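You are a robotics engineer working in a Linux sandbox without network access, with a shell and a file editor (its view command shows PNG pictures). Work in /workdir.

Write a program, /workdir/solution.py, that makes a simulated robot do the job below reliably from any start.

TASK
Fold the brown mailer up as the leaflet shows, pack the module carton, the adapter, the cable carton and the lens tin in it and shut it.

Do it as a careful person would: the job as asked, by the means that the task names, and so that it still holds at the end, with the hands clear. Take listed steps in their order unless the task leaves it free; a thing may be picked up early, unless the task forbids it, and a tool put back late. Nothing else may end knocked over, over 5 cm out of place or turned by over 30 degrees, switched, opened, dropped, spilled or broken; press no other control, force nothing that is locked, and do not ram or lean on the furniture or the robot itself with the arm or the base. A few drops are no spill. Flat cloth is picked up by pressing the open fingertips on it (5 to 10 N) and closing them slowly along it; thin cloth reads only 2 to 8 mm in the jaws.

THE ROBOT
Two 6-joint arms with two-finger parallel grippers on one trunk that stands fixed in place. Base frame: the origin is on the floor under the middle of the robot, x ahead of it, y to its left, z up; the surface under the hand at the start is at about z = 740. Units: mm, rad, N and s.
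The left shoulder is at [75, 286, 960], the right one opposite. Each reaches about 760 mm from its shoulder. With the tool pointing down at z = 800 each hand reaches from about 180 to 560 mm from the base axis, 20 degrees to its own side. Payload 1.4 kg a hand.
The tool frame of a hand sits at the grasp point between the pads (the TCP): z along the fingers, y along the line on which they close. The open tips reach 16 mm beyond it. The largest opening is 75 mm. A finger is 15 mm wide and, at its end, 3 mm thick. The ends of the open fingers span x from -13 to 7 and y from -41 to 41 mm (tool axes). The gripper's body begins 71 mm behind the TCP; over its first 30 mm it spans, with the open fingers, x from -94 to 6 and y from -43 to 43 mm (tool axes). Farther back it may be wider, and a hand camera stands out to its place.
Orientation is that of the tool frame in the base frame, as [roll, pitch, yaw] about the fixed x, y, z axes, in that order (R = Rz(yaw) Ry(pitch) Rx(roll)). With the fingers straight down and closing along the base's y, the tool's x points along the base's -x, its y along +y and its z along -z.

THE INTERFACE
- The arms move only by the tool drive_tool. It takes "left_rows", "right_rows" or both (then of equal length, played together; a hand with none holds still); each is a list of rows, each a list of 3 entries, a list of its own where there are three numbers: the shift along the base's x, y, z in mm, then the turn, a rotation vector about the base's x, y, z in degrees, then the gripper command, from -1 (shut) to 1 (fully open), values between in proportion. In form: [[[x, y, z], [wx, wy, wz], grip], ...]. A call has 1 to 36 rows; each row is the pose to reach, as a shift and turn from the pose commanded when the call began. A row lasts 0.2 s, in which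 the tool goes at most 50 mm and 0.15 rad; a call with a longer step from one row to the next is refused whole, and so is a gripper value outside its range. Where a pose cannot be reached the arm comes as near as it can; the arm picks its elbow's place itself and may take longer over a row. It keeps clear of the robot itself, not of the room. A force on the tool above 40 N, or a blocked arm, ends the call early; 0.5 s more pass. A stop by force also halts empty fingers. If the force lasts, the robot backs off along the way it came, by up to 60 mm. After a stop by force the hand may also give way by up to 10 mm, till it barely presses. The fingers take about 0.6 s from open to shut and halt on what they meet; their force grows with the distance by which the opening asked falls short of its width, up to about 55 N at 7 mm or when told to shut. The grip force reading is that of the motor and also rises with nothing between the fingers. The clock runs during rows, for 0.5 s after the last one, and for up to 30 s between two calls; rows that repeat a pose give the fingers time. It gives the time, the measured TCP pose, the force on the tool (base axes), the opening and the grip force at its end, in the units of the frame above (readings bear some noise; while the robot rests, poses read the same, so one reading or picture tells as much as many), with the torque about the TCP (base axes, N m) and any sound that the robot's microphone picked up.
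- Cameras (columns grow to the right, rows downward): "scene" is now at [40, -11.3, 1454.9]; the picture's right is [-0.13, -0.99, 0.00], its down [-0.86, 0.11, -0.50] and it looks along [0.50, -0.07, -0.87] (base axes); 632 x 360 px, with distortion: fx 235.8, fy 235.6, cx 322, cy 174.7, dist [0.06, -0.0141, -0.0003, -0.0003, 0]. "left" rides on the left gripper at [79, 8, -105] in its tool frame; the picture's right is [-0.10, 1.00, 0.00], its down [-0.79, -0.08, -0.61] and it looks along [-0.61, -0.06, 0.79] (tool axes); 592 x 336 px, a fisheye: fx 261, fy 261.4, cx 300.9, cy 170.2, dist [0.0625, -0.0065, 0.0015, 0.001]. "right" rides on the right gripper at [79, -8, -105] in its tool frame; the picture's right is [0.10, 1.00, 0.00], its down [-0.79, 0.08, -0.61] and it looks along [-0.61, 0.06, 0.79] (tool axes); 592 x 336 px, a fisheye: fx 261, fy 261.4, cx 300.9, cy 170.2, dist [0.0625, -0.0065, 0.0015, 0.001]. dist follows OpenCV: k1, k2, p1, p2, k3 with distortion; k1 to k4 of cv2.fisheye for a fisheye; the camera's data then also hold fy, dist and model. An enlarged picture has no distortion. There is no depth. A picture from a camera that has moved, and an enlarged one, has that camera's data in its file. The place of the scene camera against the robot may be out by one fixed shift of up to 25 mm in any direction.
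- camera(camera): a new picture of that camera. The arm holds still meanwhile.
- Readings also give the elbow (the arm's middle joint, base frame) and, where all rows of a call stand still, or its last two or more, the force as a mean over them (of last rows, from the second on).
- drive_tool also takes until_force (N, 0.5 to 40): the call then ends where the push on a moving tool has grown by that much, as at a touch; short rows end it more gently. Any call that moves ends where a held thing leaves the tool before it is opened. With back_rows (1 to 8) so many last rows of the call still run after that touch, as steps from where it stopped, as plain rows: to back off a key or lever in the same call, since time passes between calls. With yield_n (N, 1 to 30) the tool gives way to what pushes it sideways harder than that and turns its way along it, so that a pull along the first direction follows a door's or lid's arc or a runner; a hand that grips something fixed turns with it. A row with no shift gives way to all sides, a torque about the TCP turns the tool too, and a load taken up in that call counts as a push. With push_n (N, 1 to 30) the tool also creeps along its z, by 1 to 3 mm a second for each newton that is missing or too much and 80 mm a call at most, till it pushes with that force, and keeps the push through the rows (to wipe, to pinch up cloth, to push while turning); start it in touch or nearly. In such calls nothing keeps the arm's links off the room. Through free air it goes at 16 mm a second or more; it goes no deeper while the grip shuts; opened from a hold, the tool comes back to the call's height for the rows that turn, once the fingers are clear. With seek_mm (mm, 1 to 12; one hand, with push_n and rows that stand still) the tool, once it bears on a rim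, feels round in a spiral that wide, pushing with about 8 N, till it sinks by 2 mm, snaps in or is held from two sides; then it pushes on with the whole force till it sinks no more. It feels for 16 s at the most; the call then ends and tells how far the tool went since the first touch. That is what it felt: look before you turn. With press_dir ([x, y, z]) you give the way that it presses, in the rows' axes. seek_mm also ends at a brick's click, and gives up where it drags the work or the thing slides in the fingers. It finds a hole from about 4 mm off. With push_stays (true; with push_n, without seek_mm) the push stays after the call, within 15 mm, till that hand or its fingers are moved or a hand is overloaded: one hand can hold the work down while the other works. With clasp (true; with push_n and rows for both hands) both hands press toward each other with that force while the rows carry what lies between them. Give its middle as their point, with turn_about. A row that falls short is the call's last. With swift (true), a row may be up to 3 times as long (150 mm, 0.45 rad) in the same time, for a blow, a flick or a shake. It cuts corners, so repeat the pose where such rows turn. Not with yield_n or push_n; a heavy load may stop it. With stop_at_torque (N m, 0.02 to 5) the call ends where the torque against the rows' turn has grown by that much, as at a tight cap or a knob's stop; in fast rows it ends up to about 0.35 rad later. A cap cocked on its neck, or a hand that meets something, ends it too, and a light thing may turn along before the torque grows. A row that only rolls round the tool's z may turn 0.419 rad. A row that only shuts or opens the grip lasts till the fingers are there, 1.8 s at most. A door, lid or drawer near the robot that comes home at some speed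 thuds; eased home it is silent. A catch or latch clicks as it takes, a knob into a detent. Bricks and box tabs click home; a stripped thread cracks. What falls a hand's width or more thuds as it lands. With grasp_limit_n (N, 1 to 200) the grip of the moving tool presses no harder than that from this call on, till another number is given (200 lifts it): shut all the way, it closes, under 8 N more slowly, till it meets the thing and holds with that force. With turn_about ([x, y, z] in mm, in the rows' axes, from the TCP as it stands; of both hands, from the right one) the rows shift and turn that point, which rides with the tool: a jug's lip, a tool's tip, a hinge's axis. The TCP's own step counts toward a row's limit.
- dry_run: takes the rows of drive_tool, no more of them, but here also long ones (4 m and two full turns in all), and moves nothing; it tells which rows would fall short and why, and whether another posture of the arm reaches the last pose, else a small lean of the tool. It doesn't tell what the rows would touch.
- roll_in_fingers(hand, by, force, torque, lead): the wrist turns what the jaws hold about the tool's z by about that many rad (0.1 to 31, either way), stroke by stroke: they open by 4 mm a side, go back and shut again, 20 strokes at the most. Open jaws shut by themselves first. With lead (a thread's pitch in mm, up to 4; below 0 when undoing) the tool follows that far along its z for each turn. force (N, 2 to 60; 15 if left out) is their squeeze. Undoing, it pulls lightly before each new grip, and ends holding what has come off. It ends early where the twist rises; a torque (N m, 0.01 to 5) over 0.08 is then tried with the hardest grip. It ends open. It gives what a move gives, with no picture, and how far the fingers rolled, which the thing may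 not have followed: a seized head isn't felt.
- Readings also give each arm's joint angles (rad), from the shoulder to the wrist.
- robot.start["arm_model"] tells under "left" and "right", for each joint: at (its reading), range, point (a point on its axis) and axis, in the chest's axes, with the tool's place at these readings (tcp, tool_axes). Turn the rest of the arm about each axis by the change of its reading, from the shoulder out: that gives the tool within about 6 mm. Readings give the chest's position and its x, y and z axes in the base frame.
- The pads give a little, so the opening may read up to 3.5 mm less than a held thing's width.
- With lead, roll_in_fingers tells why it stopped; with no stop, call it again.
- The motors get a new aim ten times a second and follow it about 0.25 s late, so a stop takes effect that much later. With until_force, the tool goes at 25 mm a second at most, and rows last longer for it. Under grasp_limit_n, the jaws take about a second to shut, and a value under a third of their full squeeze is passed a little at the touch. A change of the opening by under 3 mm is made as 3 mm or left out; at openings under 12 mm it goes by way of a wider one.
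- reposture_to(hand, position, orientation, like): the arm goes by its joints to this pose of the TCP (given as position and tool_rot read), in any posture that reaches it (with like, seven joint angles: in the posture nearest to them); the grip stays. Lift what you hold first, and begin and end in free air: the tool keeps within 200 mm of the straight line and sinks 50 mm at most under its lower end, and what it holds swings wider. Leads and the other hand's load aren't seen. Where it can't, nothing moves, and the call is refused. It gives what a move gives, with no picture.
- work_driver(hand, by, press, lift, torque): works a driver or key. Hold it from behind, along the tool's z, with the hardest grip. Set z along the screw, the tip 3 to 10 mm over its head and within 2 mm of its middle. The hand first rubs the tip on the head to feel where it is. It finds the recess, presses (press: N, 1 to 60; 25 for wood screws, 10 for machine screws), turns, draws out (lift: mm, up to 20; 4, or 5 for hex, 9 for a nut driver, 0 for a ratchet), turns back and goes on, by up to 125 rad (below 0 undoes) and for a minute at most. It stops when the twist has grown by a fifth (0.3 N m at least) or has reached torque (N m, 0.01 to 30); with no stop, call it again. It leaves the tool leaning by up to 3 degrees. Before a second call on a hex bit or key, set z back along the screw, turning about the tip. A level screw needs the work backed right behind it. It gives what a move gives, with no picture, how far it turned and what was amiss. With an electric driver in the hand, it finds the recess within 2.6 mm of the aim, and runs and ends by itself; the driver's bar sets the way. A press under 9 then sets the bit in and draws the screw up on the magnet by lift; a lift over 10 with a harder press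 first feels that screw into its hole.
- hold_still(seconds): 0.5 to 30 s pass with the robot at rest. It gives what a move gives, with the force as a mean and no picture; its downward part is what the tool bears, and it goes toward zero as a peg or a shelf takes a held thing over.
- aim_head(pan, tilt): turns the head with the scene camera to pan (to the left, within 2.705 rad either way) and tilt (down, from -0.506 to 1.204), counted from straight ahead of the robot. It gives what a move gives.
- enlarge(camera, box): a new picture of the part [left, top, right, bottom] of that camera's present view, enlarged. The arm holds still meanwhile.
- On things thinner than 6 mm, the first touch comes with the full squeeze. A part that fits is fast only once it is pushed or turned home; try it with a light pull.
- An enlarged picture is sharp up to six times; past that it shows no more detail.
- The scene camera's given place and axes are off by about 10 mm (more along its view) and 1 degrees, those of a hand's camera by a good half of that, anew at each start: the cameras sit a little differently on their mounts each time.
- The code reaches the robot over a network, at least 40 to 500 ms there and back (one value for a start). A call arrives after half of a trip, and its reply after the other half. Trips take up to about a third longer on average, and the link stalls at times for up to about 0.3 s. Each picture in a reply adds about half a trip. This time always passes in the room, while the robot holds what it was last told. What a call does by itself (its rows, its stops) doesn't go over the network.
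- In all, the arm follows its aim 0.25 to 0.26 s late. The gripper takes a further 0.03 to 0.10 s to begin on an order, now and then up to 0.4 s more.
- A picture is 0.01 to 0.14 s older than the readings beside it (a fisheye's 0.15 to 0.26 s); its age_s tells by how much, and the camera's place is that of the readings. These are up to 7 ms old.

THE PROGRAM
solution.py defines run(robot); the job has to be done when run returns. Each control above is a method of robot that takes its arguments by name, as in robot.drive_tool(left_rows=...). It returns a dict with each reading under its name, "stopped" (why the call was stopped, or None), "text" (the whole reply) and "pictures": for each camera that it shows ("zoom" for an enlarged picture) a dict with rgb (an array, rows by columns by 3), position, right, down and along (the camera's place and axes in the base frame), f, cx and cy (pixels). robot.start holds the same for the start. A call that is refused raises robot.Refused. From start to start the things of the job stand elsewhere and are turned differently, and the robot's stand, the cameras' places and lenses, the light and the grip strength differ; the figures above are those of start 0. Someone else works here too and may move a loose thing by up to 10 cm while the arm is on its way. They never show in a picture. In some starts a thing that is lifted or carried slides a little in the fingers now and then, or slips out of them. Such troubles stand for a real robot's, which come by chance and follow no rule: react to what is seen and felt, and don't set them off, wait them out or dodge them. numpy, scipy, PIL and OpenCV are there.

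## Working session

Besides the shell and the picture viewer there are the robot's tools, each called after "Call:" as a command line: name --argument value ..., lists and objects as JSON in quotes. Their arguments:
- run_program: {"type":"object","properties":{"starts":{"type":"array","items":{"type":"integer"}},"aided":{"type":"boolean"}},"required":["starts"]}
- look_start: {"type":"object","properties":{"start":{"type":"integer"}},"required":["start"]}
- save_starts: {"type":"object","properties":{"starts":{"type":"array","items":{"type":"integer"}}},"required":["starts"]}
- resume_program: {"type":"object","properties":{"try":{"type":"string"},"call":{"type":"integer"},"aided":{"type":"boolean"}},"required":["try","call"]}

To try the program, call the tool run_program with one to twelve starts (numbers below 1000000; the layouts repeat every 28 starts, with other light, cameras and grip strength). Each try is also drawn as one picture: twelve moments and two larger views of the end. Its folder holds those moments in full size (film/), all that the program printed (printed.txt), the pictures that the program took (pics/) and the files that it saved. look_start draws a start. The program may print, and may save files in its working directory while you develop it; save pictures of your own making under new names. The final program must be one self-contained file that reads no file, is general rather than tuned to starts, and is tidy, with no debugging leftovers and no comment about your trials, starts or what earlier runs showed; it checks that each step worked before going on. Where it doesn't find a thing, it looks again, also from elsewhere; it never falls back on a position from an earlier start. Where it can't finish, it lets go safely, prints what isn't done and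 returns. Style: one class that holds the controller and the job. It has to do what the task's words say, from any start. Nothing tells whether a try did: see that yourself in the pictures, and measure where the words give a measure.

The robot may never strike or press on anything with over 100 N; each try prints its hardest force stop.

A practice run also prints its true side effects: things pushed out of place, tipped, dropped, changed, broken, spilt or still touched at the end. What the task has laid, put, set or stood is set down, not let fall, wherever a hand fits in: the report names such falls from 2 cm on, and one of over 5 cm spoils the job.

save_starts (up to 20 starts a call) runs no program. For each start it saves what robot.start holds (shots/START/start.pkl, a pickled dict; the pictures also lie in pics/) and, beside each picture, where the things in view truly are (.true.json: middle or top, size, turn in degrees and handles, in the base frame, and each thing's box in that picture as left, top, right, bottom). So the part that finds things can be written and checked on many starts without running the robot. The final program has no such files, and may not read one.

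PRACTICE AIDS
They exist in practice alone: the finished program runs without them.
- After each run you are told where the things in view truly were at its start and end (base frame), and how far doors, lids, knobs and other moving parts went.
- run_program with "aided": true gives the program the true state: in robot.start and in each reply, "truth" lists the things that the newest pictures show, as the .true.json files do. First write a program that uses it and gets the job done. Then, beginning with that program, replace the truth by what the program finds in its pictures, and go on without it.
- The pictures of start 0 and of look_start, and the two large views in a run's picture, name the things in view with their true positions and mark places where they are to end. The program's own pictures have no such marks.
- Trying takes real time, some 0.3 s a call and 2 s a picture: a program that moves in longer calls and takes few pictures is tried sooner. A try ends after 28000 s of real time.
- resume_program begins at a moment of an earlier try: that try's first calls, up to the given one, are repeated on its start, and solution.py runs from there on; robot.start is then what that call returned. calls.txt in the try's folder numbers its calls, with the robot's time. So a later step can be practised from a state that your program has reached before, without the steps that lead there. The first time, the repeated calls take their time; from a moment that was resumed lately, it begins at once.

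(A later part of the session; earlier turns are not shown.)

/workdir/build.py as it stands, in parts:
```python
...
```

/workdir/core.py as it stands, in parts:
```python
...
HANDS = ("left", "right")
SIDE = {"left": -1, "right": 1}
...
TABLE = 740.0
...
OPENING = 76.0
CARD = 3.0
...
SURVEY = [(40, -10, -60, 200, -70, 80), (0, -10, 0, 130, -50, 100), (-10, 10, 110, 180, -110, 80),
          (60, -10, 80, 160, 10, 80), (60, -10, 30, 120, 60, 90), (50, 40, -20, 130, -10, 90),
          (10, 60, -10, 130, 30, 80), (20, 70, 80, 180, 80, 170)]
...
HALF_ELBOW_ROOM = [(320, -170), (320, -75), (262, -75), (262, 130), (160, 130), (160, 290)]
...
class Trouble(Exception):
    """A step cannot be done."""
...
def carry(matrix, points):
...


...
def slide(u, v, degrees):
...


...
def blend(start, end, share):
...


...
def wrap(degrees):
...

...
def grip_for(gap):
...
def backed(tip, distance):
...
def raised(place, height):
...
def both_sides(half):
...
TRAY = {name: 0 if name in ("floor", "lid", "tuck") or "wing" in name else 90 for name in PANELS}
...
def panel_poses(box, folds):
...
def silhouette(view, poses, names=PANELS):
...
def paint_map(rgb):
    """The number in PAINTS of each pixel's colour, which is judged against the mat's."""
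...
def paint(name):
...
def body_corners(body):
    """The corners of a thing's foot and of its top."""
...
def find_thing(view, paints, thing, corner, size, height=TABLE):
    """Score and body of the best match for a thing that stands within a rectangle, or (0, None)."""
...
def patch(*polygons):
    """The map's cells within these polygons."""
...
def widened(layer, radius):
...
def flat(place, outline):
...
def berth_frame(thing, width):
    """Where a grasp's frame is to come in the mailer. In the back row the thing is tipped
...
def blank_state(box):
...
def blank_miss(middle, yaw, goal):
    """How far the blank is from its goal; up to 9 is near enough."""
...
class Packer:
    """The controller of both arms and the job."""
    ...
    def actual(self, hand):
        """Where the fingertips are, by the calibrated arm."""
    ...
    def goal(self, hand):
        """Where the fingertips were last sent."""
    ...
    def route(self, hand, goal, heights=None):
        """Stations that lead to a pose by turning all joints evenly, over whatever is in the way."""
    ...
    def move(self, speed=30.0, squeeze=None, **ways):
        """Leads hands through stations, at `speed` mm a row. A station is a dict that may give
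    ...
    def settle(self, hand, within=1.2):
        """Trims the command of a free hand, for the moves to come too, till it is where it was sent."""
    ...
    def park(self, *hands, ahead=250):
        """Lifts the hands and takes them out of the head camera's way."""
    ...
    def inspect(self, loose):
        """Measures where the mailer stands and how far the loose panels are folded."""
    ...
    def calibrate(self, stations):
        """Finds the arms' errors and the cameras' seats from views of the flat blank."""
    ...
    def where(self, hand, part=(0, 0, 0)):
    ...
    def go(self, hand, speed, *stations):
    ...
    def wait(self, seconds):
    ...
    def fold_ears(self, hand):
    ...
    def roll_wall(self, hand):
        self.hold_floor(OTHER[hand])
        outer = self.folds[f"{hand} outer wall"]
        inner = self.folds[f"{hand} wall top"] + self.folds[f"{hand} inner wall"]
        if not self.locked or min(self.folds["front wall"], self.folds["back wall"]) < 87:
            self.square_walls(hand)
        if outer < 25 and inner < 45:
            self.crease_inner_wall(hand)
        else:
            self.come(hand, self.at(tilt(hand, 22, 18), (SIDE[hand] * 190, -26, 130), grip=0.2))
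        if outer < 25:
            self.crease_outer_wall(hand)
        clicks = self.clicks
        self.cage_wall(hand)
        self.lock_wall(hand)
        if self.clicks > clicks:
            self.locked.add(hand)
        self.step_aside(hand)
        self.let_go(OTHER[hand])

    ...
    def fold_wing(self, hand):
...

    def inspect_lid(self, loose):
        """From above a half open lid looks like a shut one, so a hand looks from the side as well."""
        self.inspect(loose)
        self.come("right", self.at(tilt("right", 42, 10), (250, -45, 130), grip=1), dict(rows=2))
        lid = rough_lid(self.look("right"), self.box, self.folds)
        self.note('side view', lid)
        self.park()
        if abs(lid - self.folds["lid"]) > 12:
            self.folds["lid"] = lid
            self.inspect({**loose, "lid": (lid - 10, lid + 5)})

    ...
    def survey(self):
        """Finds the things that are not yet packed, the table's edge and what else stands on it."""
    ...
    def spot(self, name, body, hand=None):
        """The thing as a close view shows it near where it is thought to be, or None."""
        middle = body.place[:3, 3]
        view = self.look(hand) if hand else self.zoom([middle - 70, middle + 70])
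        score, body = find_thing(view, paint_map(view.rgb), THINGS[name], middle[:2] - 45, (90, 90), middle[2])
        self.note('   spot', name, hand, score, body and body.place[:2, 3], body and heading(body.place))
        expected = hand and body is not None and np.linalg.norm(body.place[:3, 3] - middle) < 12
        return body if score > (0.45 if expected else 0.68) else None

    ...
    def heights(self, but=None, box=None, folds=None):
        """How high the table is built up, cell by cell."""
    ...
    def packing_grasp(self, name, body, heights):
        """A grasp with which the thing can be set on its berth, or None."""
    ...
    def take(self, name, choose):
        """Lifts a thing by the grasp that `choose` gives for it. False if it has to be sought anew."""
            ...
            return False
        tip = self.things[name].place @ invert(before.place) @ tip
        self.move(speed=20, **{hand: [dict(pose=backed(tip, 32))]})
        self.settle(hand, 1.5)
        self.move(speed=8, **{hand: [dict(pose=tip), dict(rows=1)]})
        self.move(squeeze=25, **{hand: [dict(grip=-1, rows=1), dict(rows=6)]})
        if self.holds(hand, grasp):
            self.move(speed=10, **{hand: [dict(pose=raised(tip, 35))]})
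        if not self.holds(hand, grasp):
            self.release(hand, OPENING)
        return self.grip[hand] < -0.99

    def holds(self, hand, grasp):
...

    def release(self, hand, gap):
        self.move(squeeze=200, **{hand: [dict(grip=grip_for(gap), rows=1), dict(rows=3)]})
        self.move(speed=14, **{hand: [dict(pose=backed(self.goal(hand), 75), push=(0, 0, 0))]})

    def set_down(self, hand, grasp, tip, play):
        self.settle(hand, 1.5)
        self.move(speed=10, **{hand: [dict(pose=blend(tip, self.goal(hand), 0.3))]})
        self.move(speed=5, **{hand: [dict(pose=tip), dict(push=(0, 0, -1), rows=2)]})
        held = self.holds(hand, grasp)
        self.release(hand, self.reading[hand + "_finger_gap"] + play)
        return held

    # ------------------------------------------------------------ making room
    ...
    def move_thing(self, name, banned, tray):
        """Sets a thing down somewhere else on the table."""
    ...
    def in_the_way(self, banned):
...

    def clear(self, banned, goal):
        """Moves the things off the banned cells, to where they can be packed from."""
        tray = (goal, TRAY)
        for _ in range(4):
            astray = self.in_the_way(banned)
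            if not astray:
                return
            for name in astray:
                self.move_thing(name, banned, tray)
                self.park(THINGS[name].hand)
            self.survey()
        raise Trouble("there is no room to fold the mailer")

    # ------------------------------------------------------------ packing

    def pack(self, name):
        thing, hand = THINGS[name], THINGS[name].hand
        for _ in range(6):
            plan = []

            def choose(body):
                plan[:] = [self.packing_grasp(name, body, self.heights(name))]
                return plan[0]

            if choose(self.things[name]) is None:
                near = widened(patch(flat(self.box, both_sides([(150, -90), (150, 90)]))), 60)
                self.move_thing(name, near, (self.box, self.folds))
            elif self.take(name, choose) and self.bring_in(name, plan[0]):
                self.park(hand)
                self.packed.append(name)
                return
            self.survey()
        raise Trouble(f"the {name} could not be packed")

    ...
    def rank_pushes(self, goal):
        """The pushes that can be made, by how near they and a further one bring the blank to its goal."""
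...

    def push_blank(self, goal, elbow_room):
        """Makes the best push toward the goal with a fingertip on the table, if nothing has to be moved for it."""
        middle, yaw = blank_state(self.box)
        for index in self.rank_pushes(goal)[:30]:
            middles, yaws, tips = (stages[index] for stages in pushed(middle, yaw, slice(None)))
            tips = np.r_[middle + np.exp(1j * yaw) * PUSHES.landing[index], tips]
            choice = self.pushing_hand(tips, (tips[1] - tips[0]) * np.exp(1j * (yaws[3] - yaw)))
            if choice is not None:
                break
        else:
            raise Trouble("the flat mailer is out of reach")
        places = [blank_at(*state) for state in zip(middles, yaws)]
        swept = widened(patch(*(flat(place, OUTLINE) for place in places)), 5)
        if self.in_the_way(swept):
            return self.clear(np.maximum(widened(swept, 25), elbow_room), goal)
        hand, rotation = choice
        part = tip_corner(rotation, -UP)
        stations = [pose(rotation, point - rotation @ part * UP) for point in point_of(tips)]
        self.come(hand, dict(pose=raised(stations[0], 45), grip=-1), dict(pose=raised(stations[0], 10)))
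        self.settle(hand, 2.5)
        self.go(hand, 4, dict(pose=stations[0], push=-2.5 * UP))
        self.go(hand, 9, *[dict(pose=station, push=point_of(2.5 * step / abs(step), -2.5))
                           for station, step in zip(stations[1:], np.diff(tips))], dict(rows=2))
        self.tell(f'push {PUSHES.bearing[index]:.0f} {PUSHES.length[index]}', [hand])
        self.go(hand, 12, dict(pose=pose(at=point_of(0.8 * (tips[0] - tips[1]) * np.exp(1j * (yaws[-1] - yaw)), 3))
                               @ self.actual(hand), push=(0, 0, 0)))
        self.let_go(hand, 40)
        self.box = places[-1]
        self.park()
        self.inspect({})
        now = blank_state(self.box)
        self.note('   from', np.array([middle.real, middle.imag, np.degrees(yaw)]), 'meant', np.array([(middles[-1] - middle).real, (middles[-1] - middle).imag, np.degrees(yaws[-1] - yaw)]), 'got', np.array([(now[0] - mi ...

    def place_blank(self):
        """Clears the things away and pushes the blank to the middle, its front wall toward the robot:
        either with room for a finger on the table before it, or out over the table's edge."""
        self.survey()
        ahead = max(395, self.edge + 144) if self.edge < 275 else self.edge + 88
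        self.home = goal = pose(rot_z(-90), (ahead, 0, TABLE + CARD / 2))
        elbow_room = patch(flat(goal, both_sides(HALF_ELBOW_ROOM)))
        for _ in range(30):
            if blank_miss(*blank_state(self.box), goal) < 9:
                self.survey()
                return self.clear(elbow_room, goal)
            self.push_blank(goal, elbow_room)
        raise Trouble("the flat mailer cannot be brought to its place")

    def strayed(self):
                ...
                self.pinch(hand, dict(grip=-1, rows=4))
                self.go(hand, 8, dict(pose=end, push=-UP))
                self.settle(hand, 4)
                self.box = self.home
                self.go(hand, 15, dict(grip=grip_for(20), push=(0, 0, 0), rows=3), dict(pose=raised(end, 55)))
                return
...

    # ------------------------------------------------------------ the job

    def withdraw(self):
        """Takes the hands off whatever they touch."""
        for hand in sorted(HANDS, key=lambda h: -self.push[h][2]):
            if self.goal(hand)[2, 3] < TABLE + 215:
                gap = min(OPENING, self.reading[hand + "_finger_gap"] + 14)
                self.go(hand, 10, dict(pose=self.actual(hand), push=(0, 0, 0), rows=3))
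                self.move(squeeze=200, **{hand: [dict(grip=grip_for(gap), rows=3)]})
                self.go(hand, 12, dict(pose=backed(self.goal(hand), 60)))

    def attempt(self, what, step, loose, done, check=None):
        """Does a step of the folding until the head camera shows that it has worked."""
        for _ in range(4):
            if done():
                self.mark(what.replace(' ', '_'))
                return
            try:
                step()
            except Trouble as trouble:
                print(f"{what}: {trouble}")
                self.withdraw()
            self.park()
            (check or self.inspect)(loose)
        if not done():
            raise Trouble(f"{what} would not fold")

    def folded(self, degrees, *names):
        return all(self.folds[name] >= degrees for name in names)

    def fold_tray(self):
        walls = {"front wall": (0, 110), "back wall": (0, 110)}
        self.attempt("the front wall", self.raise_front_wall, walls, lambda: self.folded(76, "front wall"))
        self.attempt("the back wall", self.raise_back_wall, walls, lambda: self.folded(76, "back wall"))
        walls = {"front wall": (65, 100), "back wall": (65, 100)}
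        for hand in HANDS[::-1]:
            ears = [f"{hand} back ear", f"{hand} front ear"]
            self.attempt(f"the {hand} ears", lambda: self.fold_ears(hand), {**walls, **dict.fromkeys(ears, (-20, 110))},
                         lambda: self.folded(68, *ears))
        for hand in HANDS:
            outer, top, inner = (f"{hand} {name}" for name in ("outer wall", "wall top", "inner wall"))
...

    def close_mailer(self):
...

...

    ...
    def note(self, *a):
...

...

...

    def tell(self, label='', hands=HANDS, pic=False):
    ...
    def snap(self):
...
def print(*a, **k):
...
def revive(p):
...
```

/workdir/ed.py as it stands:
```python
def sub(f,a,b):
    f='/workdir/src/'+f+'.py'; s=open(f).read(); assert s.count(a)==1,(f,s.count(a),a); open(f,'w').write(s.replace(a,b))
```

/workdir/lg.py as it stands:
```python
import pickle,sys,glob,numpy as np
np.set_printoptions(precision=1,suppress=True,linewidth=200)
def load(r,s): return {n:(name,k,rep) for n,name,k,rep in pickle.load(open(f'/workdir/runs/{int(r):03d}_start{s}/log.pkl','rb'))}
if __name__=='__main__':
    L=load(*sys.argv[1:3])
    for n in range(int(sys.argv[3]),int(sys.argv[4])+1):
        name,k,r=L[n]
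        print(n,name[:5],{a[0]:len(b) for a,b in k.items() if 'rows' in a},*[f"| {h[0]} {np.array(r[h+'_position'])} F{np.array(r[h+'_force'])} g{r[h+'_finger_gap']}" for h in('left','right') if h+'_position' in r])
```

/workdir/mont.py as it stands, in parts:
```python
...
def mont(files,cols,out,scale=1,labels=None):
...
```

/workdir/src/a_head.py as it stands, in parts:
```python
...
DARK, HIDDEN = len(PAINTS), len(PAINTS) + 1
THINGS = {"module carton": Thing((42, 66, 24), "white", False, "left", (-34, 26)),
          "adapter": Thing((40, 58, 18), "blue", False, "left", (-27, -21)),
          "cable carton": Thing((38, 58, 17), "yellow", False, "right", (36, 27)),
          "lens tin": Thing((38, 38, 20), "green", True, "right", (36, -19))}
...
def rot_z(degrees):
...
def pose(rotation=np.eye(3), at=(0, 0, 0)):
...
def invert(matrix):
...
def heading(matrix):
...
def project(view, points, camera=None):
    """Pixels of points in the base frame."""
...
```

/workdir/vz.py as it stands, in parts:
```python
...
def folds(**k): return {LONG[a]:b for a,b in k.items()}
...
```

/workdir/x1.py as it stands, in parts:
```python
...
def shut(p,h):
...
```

```bash
cd /workdir; python3 - <<'E'
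from ed import sub
sub('d_pack','''            paints = [paint_map(view.rgb) for view in views]
            for name in (name for name in wanted if name not in things):
                found = [find_thing(*seen, THINGS[name], (200, -620), (600, 1240)) for seen in zip(views, paints)]
''','''            paints = [paint_map(view.rgb) for view in views]
            for name in (name for name in wanted if name not in things):
                found = [find_thing(view, self.masked(view, seen, name), THINGS[name], (200, -620), (600, 1240))
                         for view, seen in zip(views, paints)]
''')
sub('d_pack','''        score, body = find_thing(view, paint_map(view.rgb), THINGS[name], middle[:2] - 45, (90, 90), middle[2])
''','''        paints = paint_map(view.rgb) if hand else self.masked(view, paint_map(view.rgb), name)
        score, body = find_thing(view, paints, THINGS[name], middle[:2] - 45, (90, 90), middle[2])
''')
sub('d_pack','''    def draw_map(self''','''    def masked(self, view, paints, name):
        """The paints with a mark where the front wall or another packed thing may hide this one."""
        hidden = silhouette(view, panel_poses(self.box, self.folds), ["front wall"] * bool(self.locked))
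        for other in set(self.packed) - {name}:
            hull = cv2.convexHull(np.int32(project(view, np.vstack(body_corners(self.things[other])))))
            cv2.fillConvexPoly(hidden, hull, 1)
        return np.where((hidden > 0) & (paints != paint(THINGS[name].paint)), HIDDEN, paints)

    def draw_map(self''')
E
python3 build.py; cat > tmp/q.py <<'E'
import sys; sys.path.insert(0,'/workdir')
from vz import *
import glob
from lg import load as LL
L=LL(62,21); ims=[]
for mark,f,c in [('module_carton','449',398),('adapter','471',420),('cable_carton','494',443),('lens_tin','509',467)]:
    n,d=pickle.load(open(f'runs/062_start21/mark_{mark}.pkl','rb'))
    p=Packer.__new__(Packer); p.__dict__.update(d); revive(p); p.folds['front wall']=90
    v=load(f'runs/062_start21/pics/{f}_zoom.png',p.head_fix); im=v.rgb[...,::-1].copy()
    tr={x['name']:x for x in L[c][2]['truth']}
    for name in p.packed:
        m=p.things[name].place[:3,3]
        s,b=find_thing(v,p.masked(v,paint_map(v.rgb),name),THINGS[name],m[:2]-45,(90,90),m[2])
        B=pose(rot_z(tr['brown mailer inside']['yaw']),tr['brown mailer inside']['centre'] if 'centre' in tr['brown mailer inside'] else tr['brown mailer inside']['top']) if 0 else None
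        print(mark,name,round(s,2),b and (b.size,(invert(p.box)@b.place)[:2,3],round(heading(invert(p.box)@b.place))),THINGS[name].berth)
        if b: cv2.polylines(im,[np.int32(project(v,body_corners(b)[1]))],True,(255,0,255),1)
    ims.append(im)
mont(ims,2,'tmp/a.png',0.8,list('abcd'))
E
python3 tmp/q.py
```

```text
module_carton module carton 0.87 (array([42, 66, 24]), array([-41.9,  13.9]), 90) (-34, 26)
adapter module carton 0.84 (array([42, 66, 24]), array([-42. ,  12.9]), -91) (-34, 26)
adapter adapter 0.89 (array([40, 58, 18]), array([-30.7, -19. ]), 91) (-27, -21)
cable_carton module carton 0.85 (array([42, 66, 24]), array([-42. ,  12.9]), -91) (-34, 26)
cable_carton adapter 0.89 (array([40, 58, 18]), array([-31., -18.]), 92) (-27, -21)
cable_carton cable carton 0.65 (array([38, 58, 17]), array([41.7, 25.2]), -90) (36, 27)
lens_tin module carton 0.85 (array([42, 66, 24]), array([-42. ,  12.9]), -91) (-34, 26)
lens_tin adapter 0.89 (array([40, 58, 18]), array([-30.8, -18.6]), 92) (-27, -21)
lens_tin cable carton 0.65 (array([38, 58, 17]), array([41.6, 19.6]), 90) (36, 27)
lens_tin lens tin 0.87 (array([38, 38, 20]), array([ 38.1, -23.9]), 102) (36, -19)
```

View /workdir/tmp/a.png

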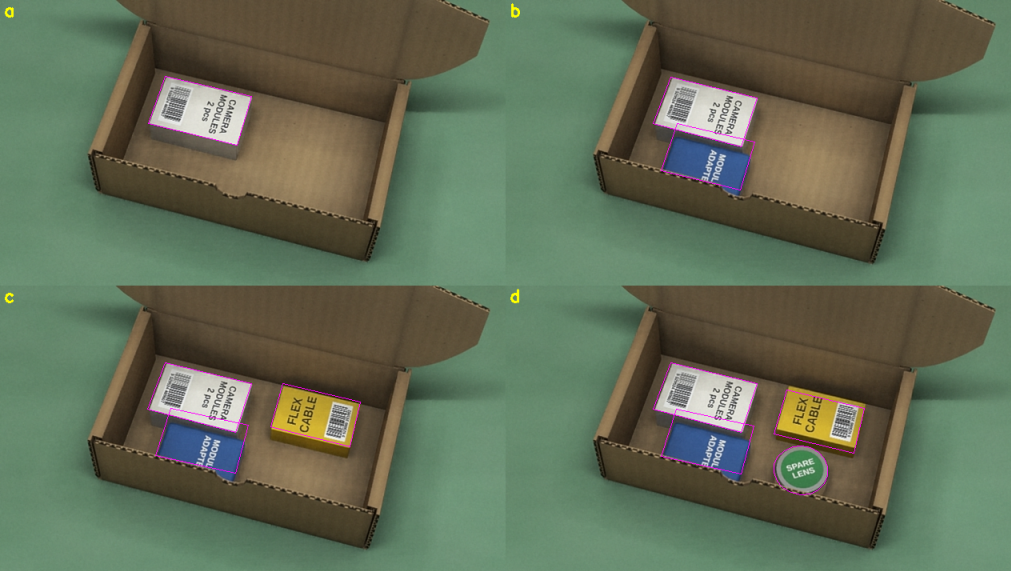

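```bash
cd /workdir; python3 - <<'E'
from ed import sub
sub('d_pack','''        """The paints with a mark where the front wall or another packed thing may hide this one."""
        hidden = silhouette(view, panel_poses(self.box, self.folds), ["front wall"] * bool(self.locked))
        for other in set(self.packed) - {name}:
            hull = cv2.convexHull(np.int32(project(view, np.vstack(body_corners(self.things[other])))))
            cv2.fillConvexPoly(hidden, hull, 1)
        return np.where((hidden > 0) & (paints != paint(THINGS[name].paint)), HIDDEN, paints)
''','''        """The paints without the other packed things, and with a mark where the front wall may hide this one."""
        masked = np.uint8(paints)
        for other in set(self.packed) - {name}:
            hull = cv2.convexHull(np.int32(project(view, np.vstack(body_corners(self.things[other])))))
            cv2.fillConvexPoly(masked, hull, paint("card"))
        if self.locked:
            masked[silhouette(view, panel_poses(self.box, self.folds), ["front wall"]) > 0] = HIDDEN
        own = (paints == paint(THINGS[name].paint)) & (THINGS[name].paint != "white")
        return np.where(own, paints, masked)
''')
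sub('d_pack','''        expected = hand and body is not None and np.linalg.norm(body.place[:3, 3] - middle) < 12
''','''        expected = (hand or self.inside(middle)) and body is not None and np.linalg.norm(body.place[:3, 3] - middle) < 14
''')
sub('d_pack','''    def release(self, hand, gap):
        self.move(squeeze=200, **{hand: [dict(grip=grip_for(gap), rows=1), dict(rows=3)]})
        self.move(speed=14, **{hand: [dict(pose=backed(self.goal(hand), 75), push=(0, 0, 0))]})

    def set_down(self, hand, grasp, tip, play):
        self.settle(hand, 1.5)
        self.move(speed=10, **{hand: [dict(pose=blend(tip, self.goal(hand), 0.3))]})
        self.move(speed=5, **{hand: [dict(pose=tip), dict(push=(0, 0, -1), rows=2)]})
        held = self.holds(hand, grasp)
        self.release(hand, self.reading[hand + "_finger_gap"] + play)
        return held
''','''    def release(self, hand, gap, height=35):
        self.move(squeeze=200, **{hand: [dict(grip=grip_for(gap), rows=1), dict(rows=3)]})
        self.move(speed=12, **{hand: [dict(pose=raised(self.goal(hand), height), push=(0, 0, 0))]})

    def set_down(self, hand, grasp, tip, play):
        height = self.goal(hand)[2, 3] - tip[2, 3]
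        self.settle(hand, 1.5)
        self.move(speed=10, **{hand: [dict(pose=blend(tip, self.goal(hand), 0.3))]})
        self.move(speed=5, **{hand: [dict(pose=tip), dict(push=(0, 0, -1), rows=2)]})
        self.release(hand, self.reading[hand + "_finger_gap"] + play if self.holds(hand, grasp) else grasp.width, height)
''')
sub('d_pack','''        if not self.holds(hand, grasp):
            self.release(hand, OPENING)
''','''        if not self.holds(hand, grasp):
            self.release(hand, OPENING, 15)
''')
s=open('src/d_pack.py').read()
i=s.index('    def pack(self, name):')
s=s[:i]+'''    def inside(self, points, margin=0):
        """Whether these points lie within the walls of the folded tray, by a margin along u and v."""
        return len(self.locked) == 2 and (np.abs(carry(invert(self.box), points)[..., :2]) + margin < (90, 55)).all()

    def stowed(self, body):
        """Whether a thing lies in the mailer, clear of where the wings and the tuck flap go."""
        return self.inside(body_corners(body)[0], (6, 1))

    def pack(self, name):
        hand, plan = THINGS[name].hand, []

        def choose(body):
            plan[:] = [self.packing_grasp(name, body, self.heights(name))]
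            return plan[0]

        if choose(self.things[name]) is None:
            near = widened(patch(flat(self.box, both_sides([(150, -90), (150, 90)]))), 60)
            self.move_thing(name, near, (self.box, self.folds))
        elif self.take(name, choose):
            self.bring_in(name, plan[0])

    def bring_in(self, name, grasp):
        """Carries a thing round the lid and over the wall and sets it on its berth."""
        thing, hand = THINGS[name], THINGS[name].hand
        frame = self.box @ berth_frame(thing, grasp.width)
        tip = frame @ grasp.tip
        over = pose(at=74 * frame[:3, 2] - 8 * (thing.berth[1] < 0) * self.box[:3, 1]) @ tip
        beside = pose(tip[:3, :3], carry(self.box, (SIDE[hand] * 235, -25, 42)))
        self.move(speed=30, **{hand: self.route(hand, beside, self.heights(name))})
        if self.holds(hand, grasp):
            rise = pose(tip[:3, :3], carry(self.box, (SIDE[hand] * 150, -25, 82)))
            self.move(speed=20, **{hand: [dict(pose=rise), dict(pose=over)]})
        if not self.holds(hand, grasp):
            return self.move(squeeze=200, **{hand: [dict(grip=1)]})
        self.things[name] = self.things[name]._replace(place=self.box @ raised(slide(*thing.berth, 90), CARD / 2))
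        self.set_down(hand, grasp, tip, 13)

    def check_packed(self, name):
        """Looks where a thing has got to, and finds all of them anew if that is not in the mailer."""
        self.inspect({"lid": (-20, 30)})
        body = self.spot(name, self.things[name]) if self.inside(self.things[name].place[:3, 3]) else None
        if body is None:
            self.survey()
        else:
            self.things[name] = body
        self.note('packed?', name, carry(invert(self.box), self.things[name].place[:3, 3]), heading(invert(self.box) @ self.things[name].place))
        if self.stowed(self.things[name]):
            self.packed.append(name)
'''
open('src/d_pack.py','w').write(s)
open('src/f_job.py','w').write('''
    # ------------------------------------------------------------ the job

    def withdraw(self):
        """Sets down what a hand holds and takes the hands off whatever they touch."""
        for hand in sorted(HANDS, key=lambda h: -self.push[h][2]):
            gap, here = self.reading[hand + "_finger_gap"], self.actual(hand)
            self.go(hand, 10, dict(pose=here, push=(0, 0, 0), rows=3))
            if gap > 14 and self.grip[hand] < -0.99:
                self.go(hand, 6, dict(pose=raised(here, max(-110, TABLE + 7 - here[2, 3]))))
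                self.release(hand, gap + 14, 75)
            elif here[2, 3] < TABLE + 215:
                self.move(squeeze=200, **{hand: [dict(grip=grip_for(gap + 14), rows=3)]})
                self.go(hand, 12, dict(pose=backed(self.goal(hand), 60)))

    def guarded(self, what, step):
        """Does a step and parks the hands, after taking them off the work if it has gone wrong."""
        for action in (step, self.withdraw, self.withdraw):
            try:
                action()
                return self.park()
            except Trouble as trouble:
                print(f"{what}: {trouble}")
        raise Trouble("the hands are not free to move")

    def attempt(self, what, step, check, done, tries=5):
        """Does a step until a look shows that it has worked; puts right what has been shifted meanwhile."""
        for count in range(tries):
            if done():
                self.mark(what.replace(' ', '_'))
                return
            if self.strayed() and self.folded(76, "front wall"):
                self.guarded("the mailer", self.realign)
                self.inspect({})
            if count > 1 and len(self.locked) < 2:
                self.guarded("the things", self.clear_workplace)
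            self.guarded(what, step)
            check()
        if not done():
            raise Trouble(f"{what} did not succeed in {tries} tries")

    def folded(self, degrees, *names):
        return all(self.folds[name] >= degrees for name in names)

    def fold_tray(self):
        def inspect_walls():
            self.inspect({"front wall": (0, 110), "back wall": (0, 110)})

        self.attempt("raising the front wall", self.raise_front_wall, inspect_walls, lambda: self.folded(76, "front wall"))
        self.attempt("raising the back wall", self.raise_back_wall, inspect_walls, lambda: self.folded(76, "back wall"))
        walls = {"front wall": (74, 100), "back wall": (70, 100)}
        for hand in HANDS[::-1]:
            ears = dict.fromkeys([f"{hand} back ear", f"{hand} front ear"], (-20, 110))
            self.attempt(f"folding the {hand} ears", lambda: self.fold_ears(hand),
                         lambda: self.inspect({**walls, **ears}), lambda: self.folded(68, *ears))
        for hand in HANDS:
            side = dict.fromkeys([f"{hand} outer wall", f"{hand} wall top", f"{hand} inner wall"], (0, 100))
            self.attempt(f"rolling the {hand} wall", lambda: self.roll_wall(hand),
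                         lambda: self.inspect(side if self.locked else {**side, **walls}),
                         lambda: hand in self.locked and self.folded(80, f"{hand} outer wall"))

    def pack_things(self):
        self.survey()
        for name in THINGS:
            self.attempt(f"packing the {name}", lambda: self.pack(name), lambda: self.check_packed(name),
                         lambda: name in self.packed, 8)

    def close_mailer(self):
        for hand in HANDS:
            wing = f"{hand} wing"
            self.attempt(f"folding the {wing}", lambda: self.fold_wing(hand),
                         lambda: self.inspect({"lid": (-20, 30), wing: (0, 125)}), lambda: self.folded(86, wing))
        self.attempt("shutting the lid", self.shut_lid, self.inspect_lid, lambda: self.folded(85, "lid"))

    def do_job(self):
        stages = [("looking at the flat mailer", self.get_ready), ("bringing it into place", self.place_blank),
                  ("folding the tray", self.fold_tray), ("packing the things", self.pack_things),
                  ("shutting the lid", self.close_mailer)]
        for index, (_, stage) in enumerate(stages):
            try:
                stage()
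            except (Trouble, self.robot.Refused) as trouble:
                print(f"Given up: {trouble}. Not done: " + "; ".join(what for what, _ in stages[index:]))
                return self.guarded("letting go", self.withdraw)
        print("The mailer is folded, packed and shut.")
''')
sub('c_fold','''    def inspect_lid(self, loose):
        """From above a half open lid looks like a shut one, so a hand looks from the side as well."""
        self.inspect(loose)
''','''    def inspect_lid(self):
        """From above a half open lid looks like a shut one, so a hand looks from the side as well."""
        self.inspect({"lid": (-20, 95), "tuck": (0, 110)})
''')
sub('c_fold','''self.inspect({**loose, "lid": (lid - 10, lid + 5)})''','''self.inspect({"lid": (lid - 10, lid + 5), "tuck": (0, 110)})''')
sub('e_slide','''    def push_blank(self, goal, elbow_room):
        """Makes the best push toward the goal with a fingertip on the table, if nothing has to be moved for it."""
        middle, yaw = blank_state(self.box)
        for index in self.rank_pushes(goal)[:30]:''','''    def push_blank(self):
        """Makes the best push toward the blank's place with a fingertip on the table, if nothing has to be moved for it."""
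        middle, yaw = blank_state(self.box)
        for index in self.rank_pushes(self.home)[:30]:''')
sub('e_slide','''            return self.clear(np.maximum(widened(swept, 25), elbow_room), goal)''','''            return self.clear(np.maximum(widened(swept, 25), self.elbow_room()))''')
sub('e_slide','''        self.box = places[-1]
        self.park()
        self.inspect({})
        now = blank_state(self.box)
        self.note('   from', np.array([middle.real, middle.imag, np.degrees(yaw)]), 'meant', np.array([(middles[-1] - middle).real, (middles[-1] - middle).imag, np.degrees(yaws[-1] - yaw)]), 'got', np.array([(now[0] - middle).real, (now[0] - middle).imag, wrap(np.degrees(now[1] - yaw))]))
''','''        self.box = places[-1]
        self.note('meant', self.box[:2, 3], heading(self.box))
''')
sub('e_slide','''        self.home = goal = pose(rot_z(-90), (ahead, 0, TABLE + CARD / 2))
        elbow_room = patch(flat(goal, both_sides(HALF_ELBOW_ROOM)))
        for _ in range(30):
            if blank_miss(*blank_state(self.box), goal) < 9:
                self.survey()
                return self.clear(elbow_room, goal)
            self.push_blank(goal, elbow_room)
        raise Trouble("the flat mailer cannot be brought to its place")
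''','''        self.home = pose(rot_z(-90), (ahead, 0, TABLE + CARD / 2))
        for _ in range(30):
            if blank_miss(*blank_state(self.box), self.home) >= 9:
                self.guarded("pushing the flat mailer", self.push_blank)
            else:
                self.clear_workplace()
                self.calibrate(SURVEY)
                self.park()
                self.mark('ready')
                if blank_miss(*blank_state(self.box), self.home) < 16:
                    return
            self.inspect({})
        raise Trouble("the flat mailer cannot be brought to its place")
''')
sub('d_pack','''    def clear(self, banned, goal):
        """Moves the things off the banned cells, to where they can be packed from."""
        tray = (goal, TRAY)
        for _ in range(4):
            astray = self.in_the_way(banned)
            if not astray:
                return
            for name in astray:
                self.move_thing(name, banned, tray)
                self.park(THINGS[name].hand)
            self.survey()
        raise Trouble("there is no room to fold the mailer")
''','''    def clear(self, banned):
        """Moves the things off the banned cells, to where they can be packed from."""
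        for _ in range(5):
            astray = self.in_the_way(banned)
            if not astray:
                return
            for name in astray:
                self.guarded(f"moving the {name}", lambda: self.move_thing(name, banned, (self.home, TRAY)))
            self.survey()
        raise Trouble("there is no room to fold the mailer")

    def elbow_room(self):
        return patch(flat(self.home, both_sides(HALF_ELBOW_ROOM)))

    def clear_workplace(self):
        self.survey()
        self.clear(self.elbow_room())
''')
sub('c_fold','''        if self.clicks > clicks:
            self.locked.add(hand)
''','''        if self.clicks > clicks:
            self.locked.add(hand)
            self.folds.update({"front wall": 89, "back wall": 89})
''')
sub('c_fold','''        if not self.locked or min(self.folds["front wall"], self.folds["back wall"]) < 87:
''','''        if not self.locked:
''')
E
cat > x.py <<'E'
def experiment(p):
    p.do_job(); p.wait(10); p.snap(); p.tell('end',[])
E
python3 build.py x.py; python3 -m pyflakes core.py 2>&1 | head
```

```text
python3.13: No module named pyflakes
```

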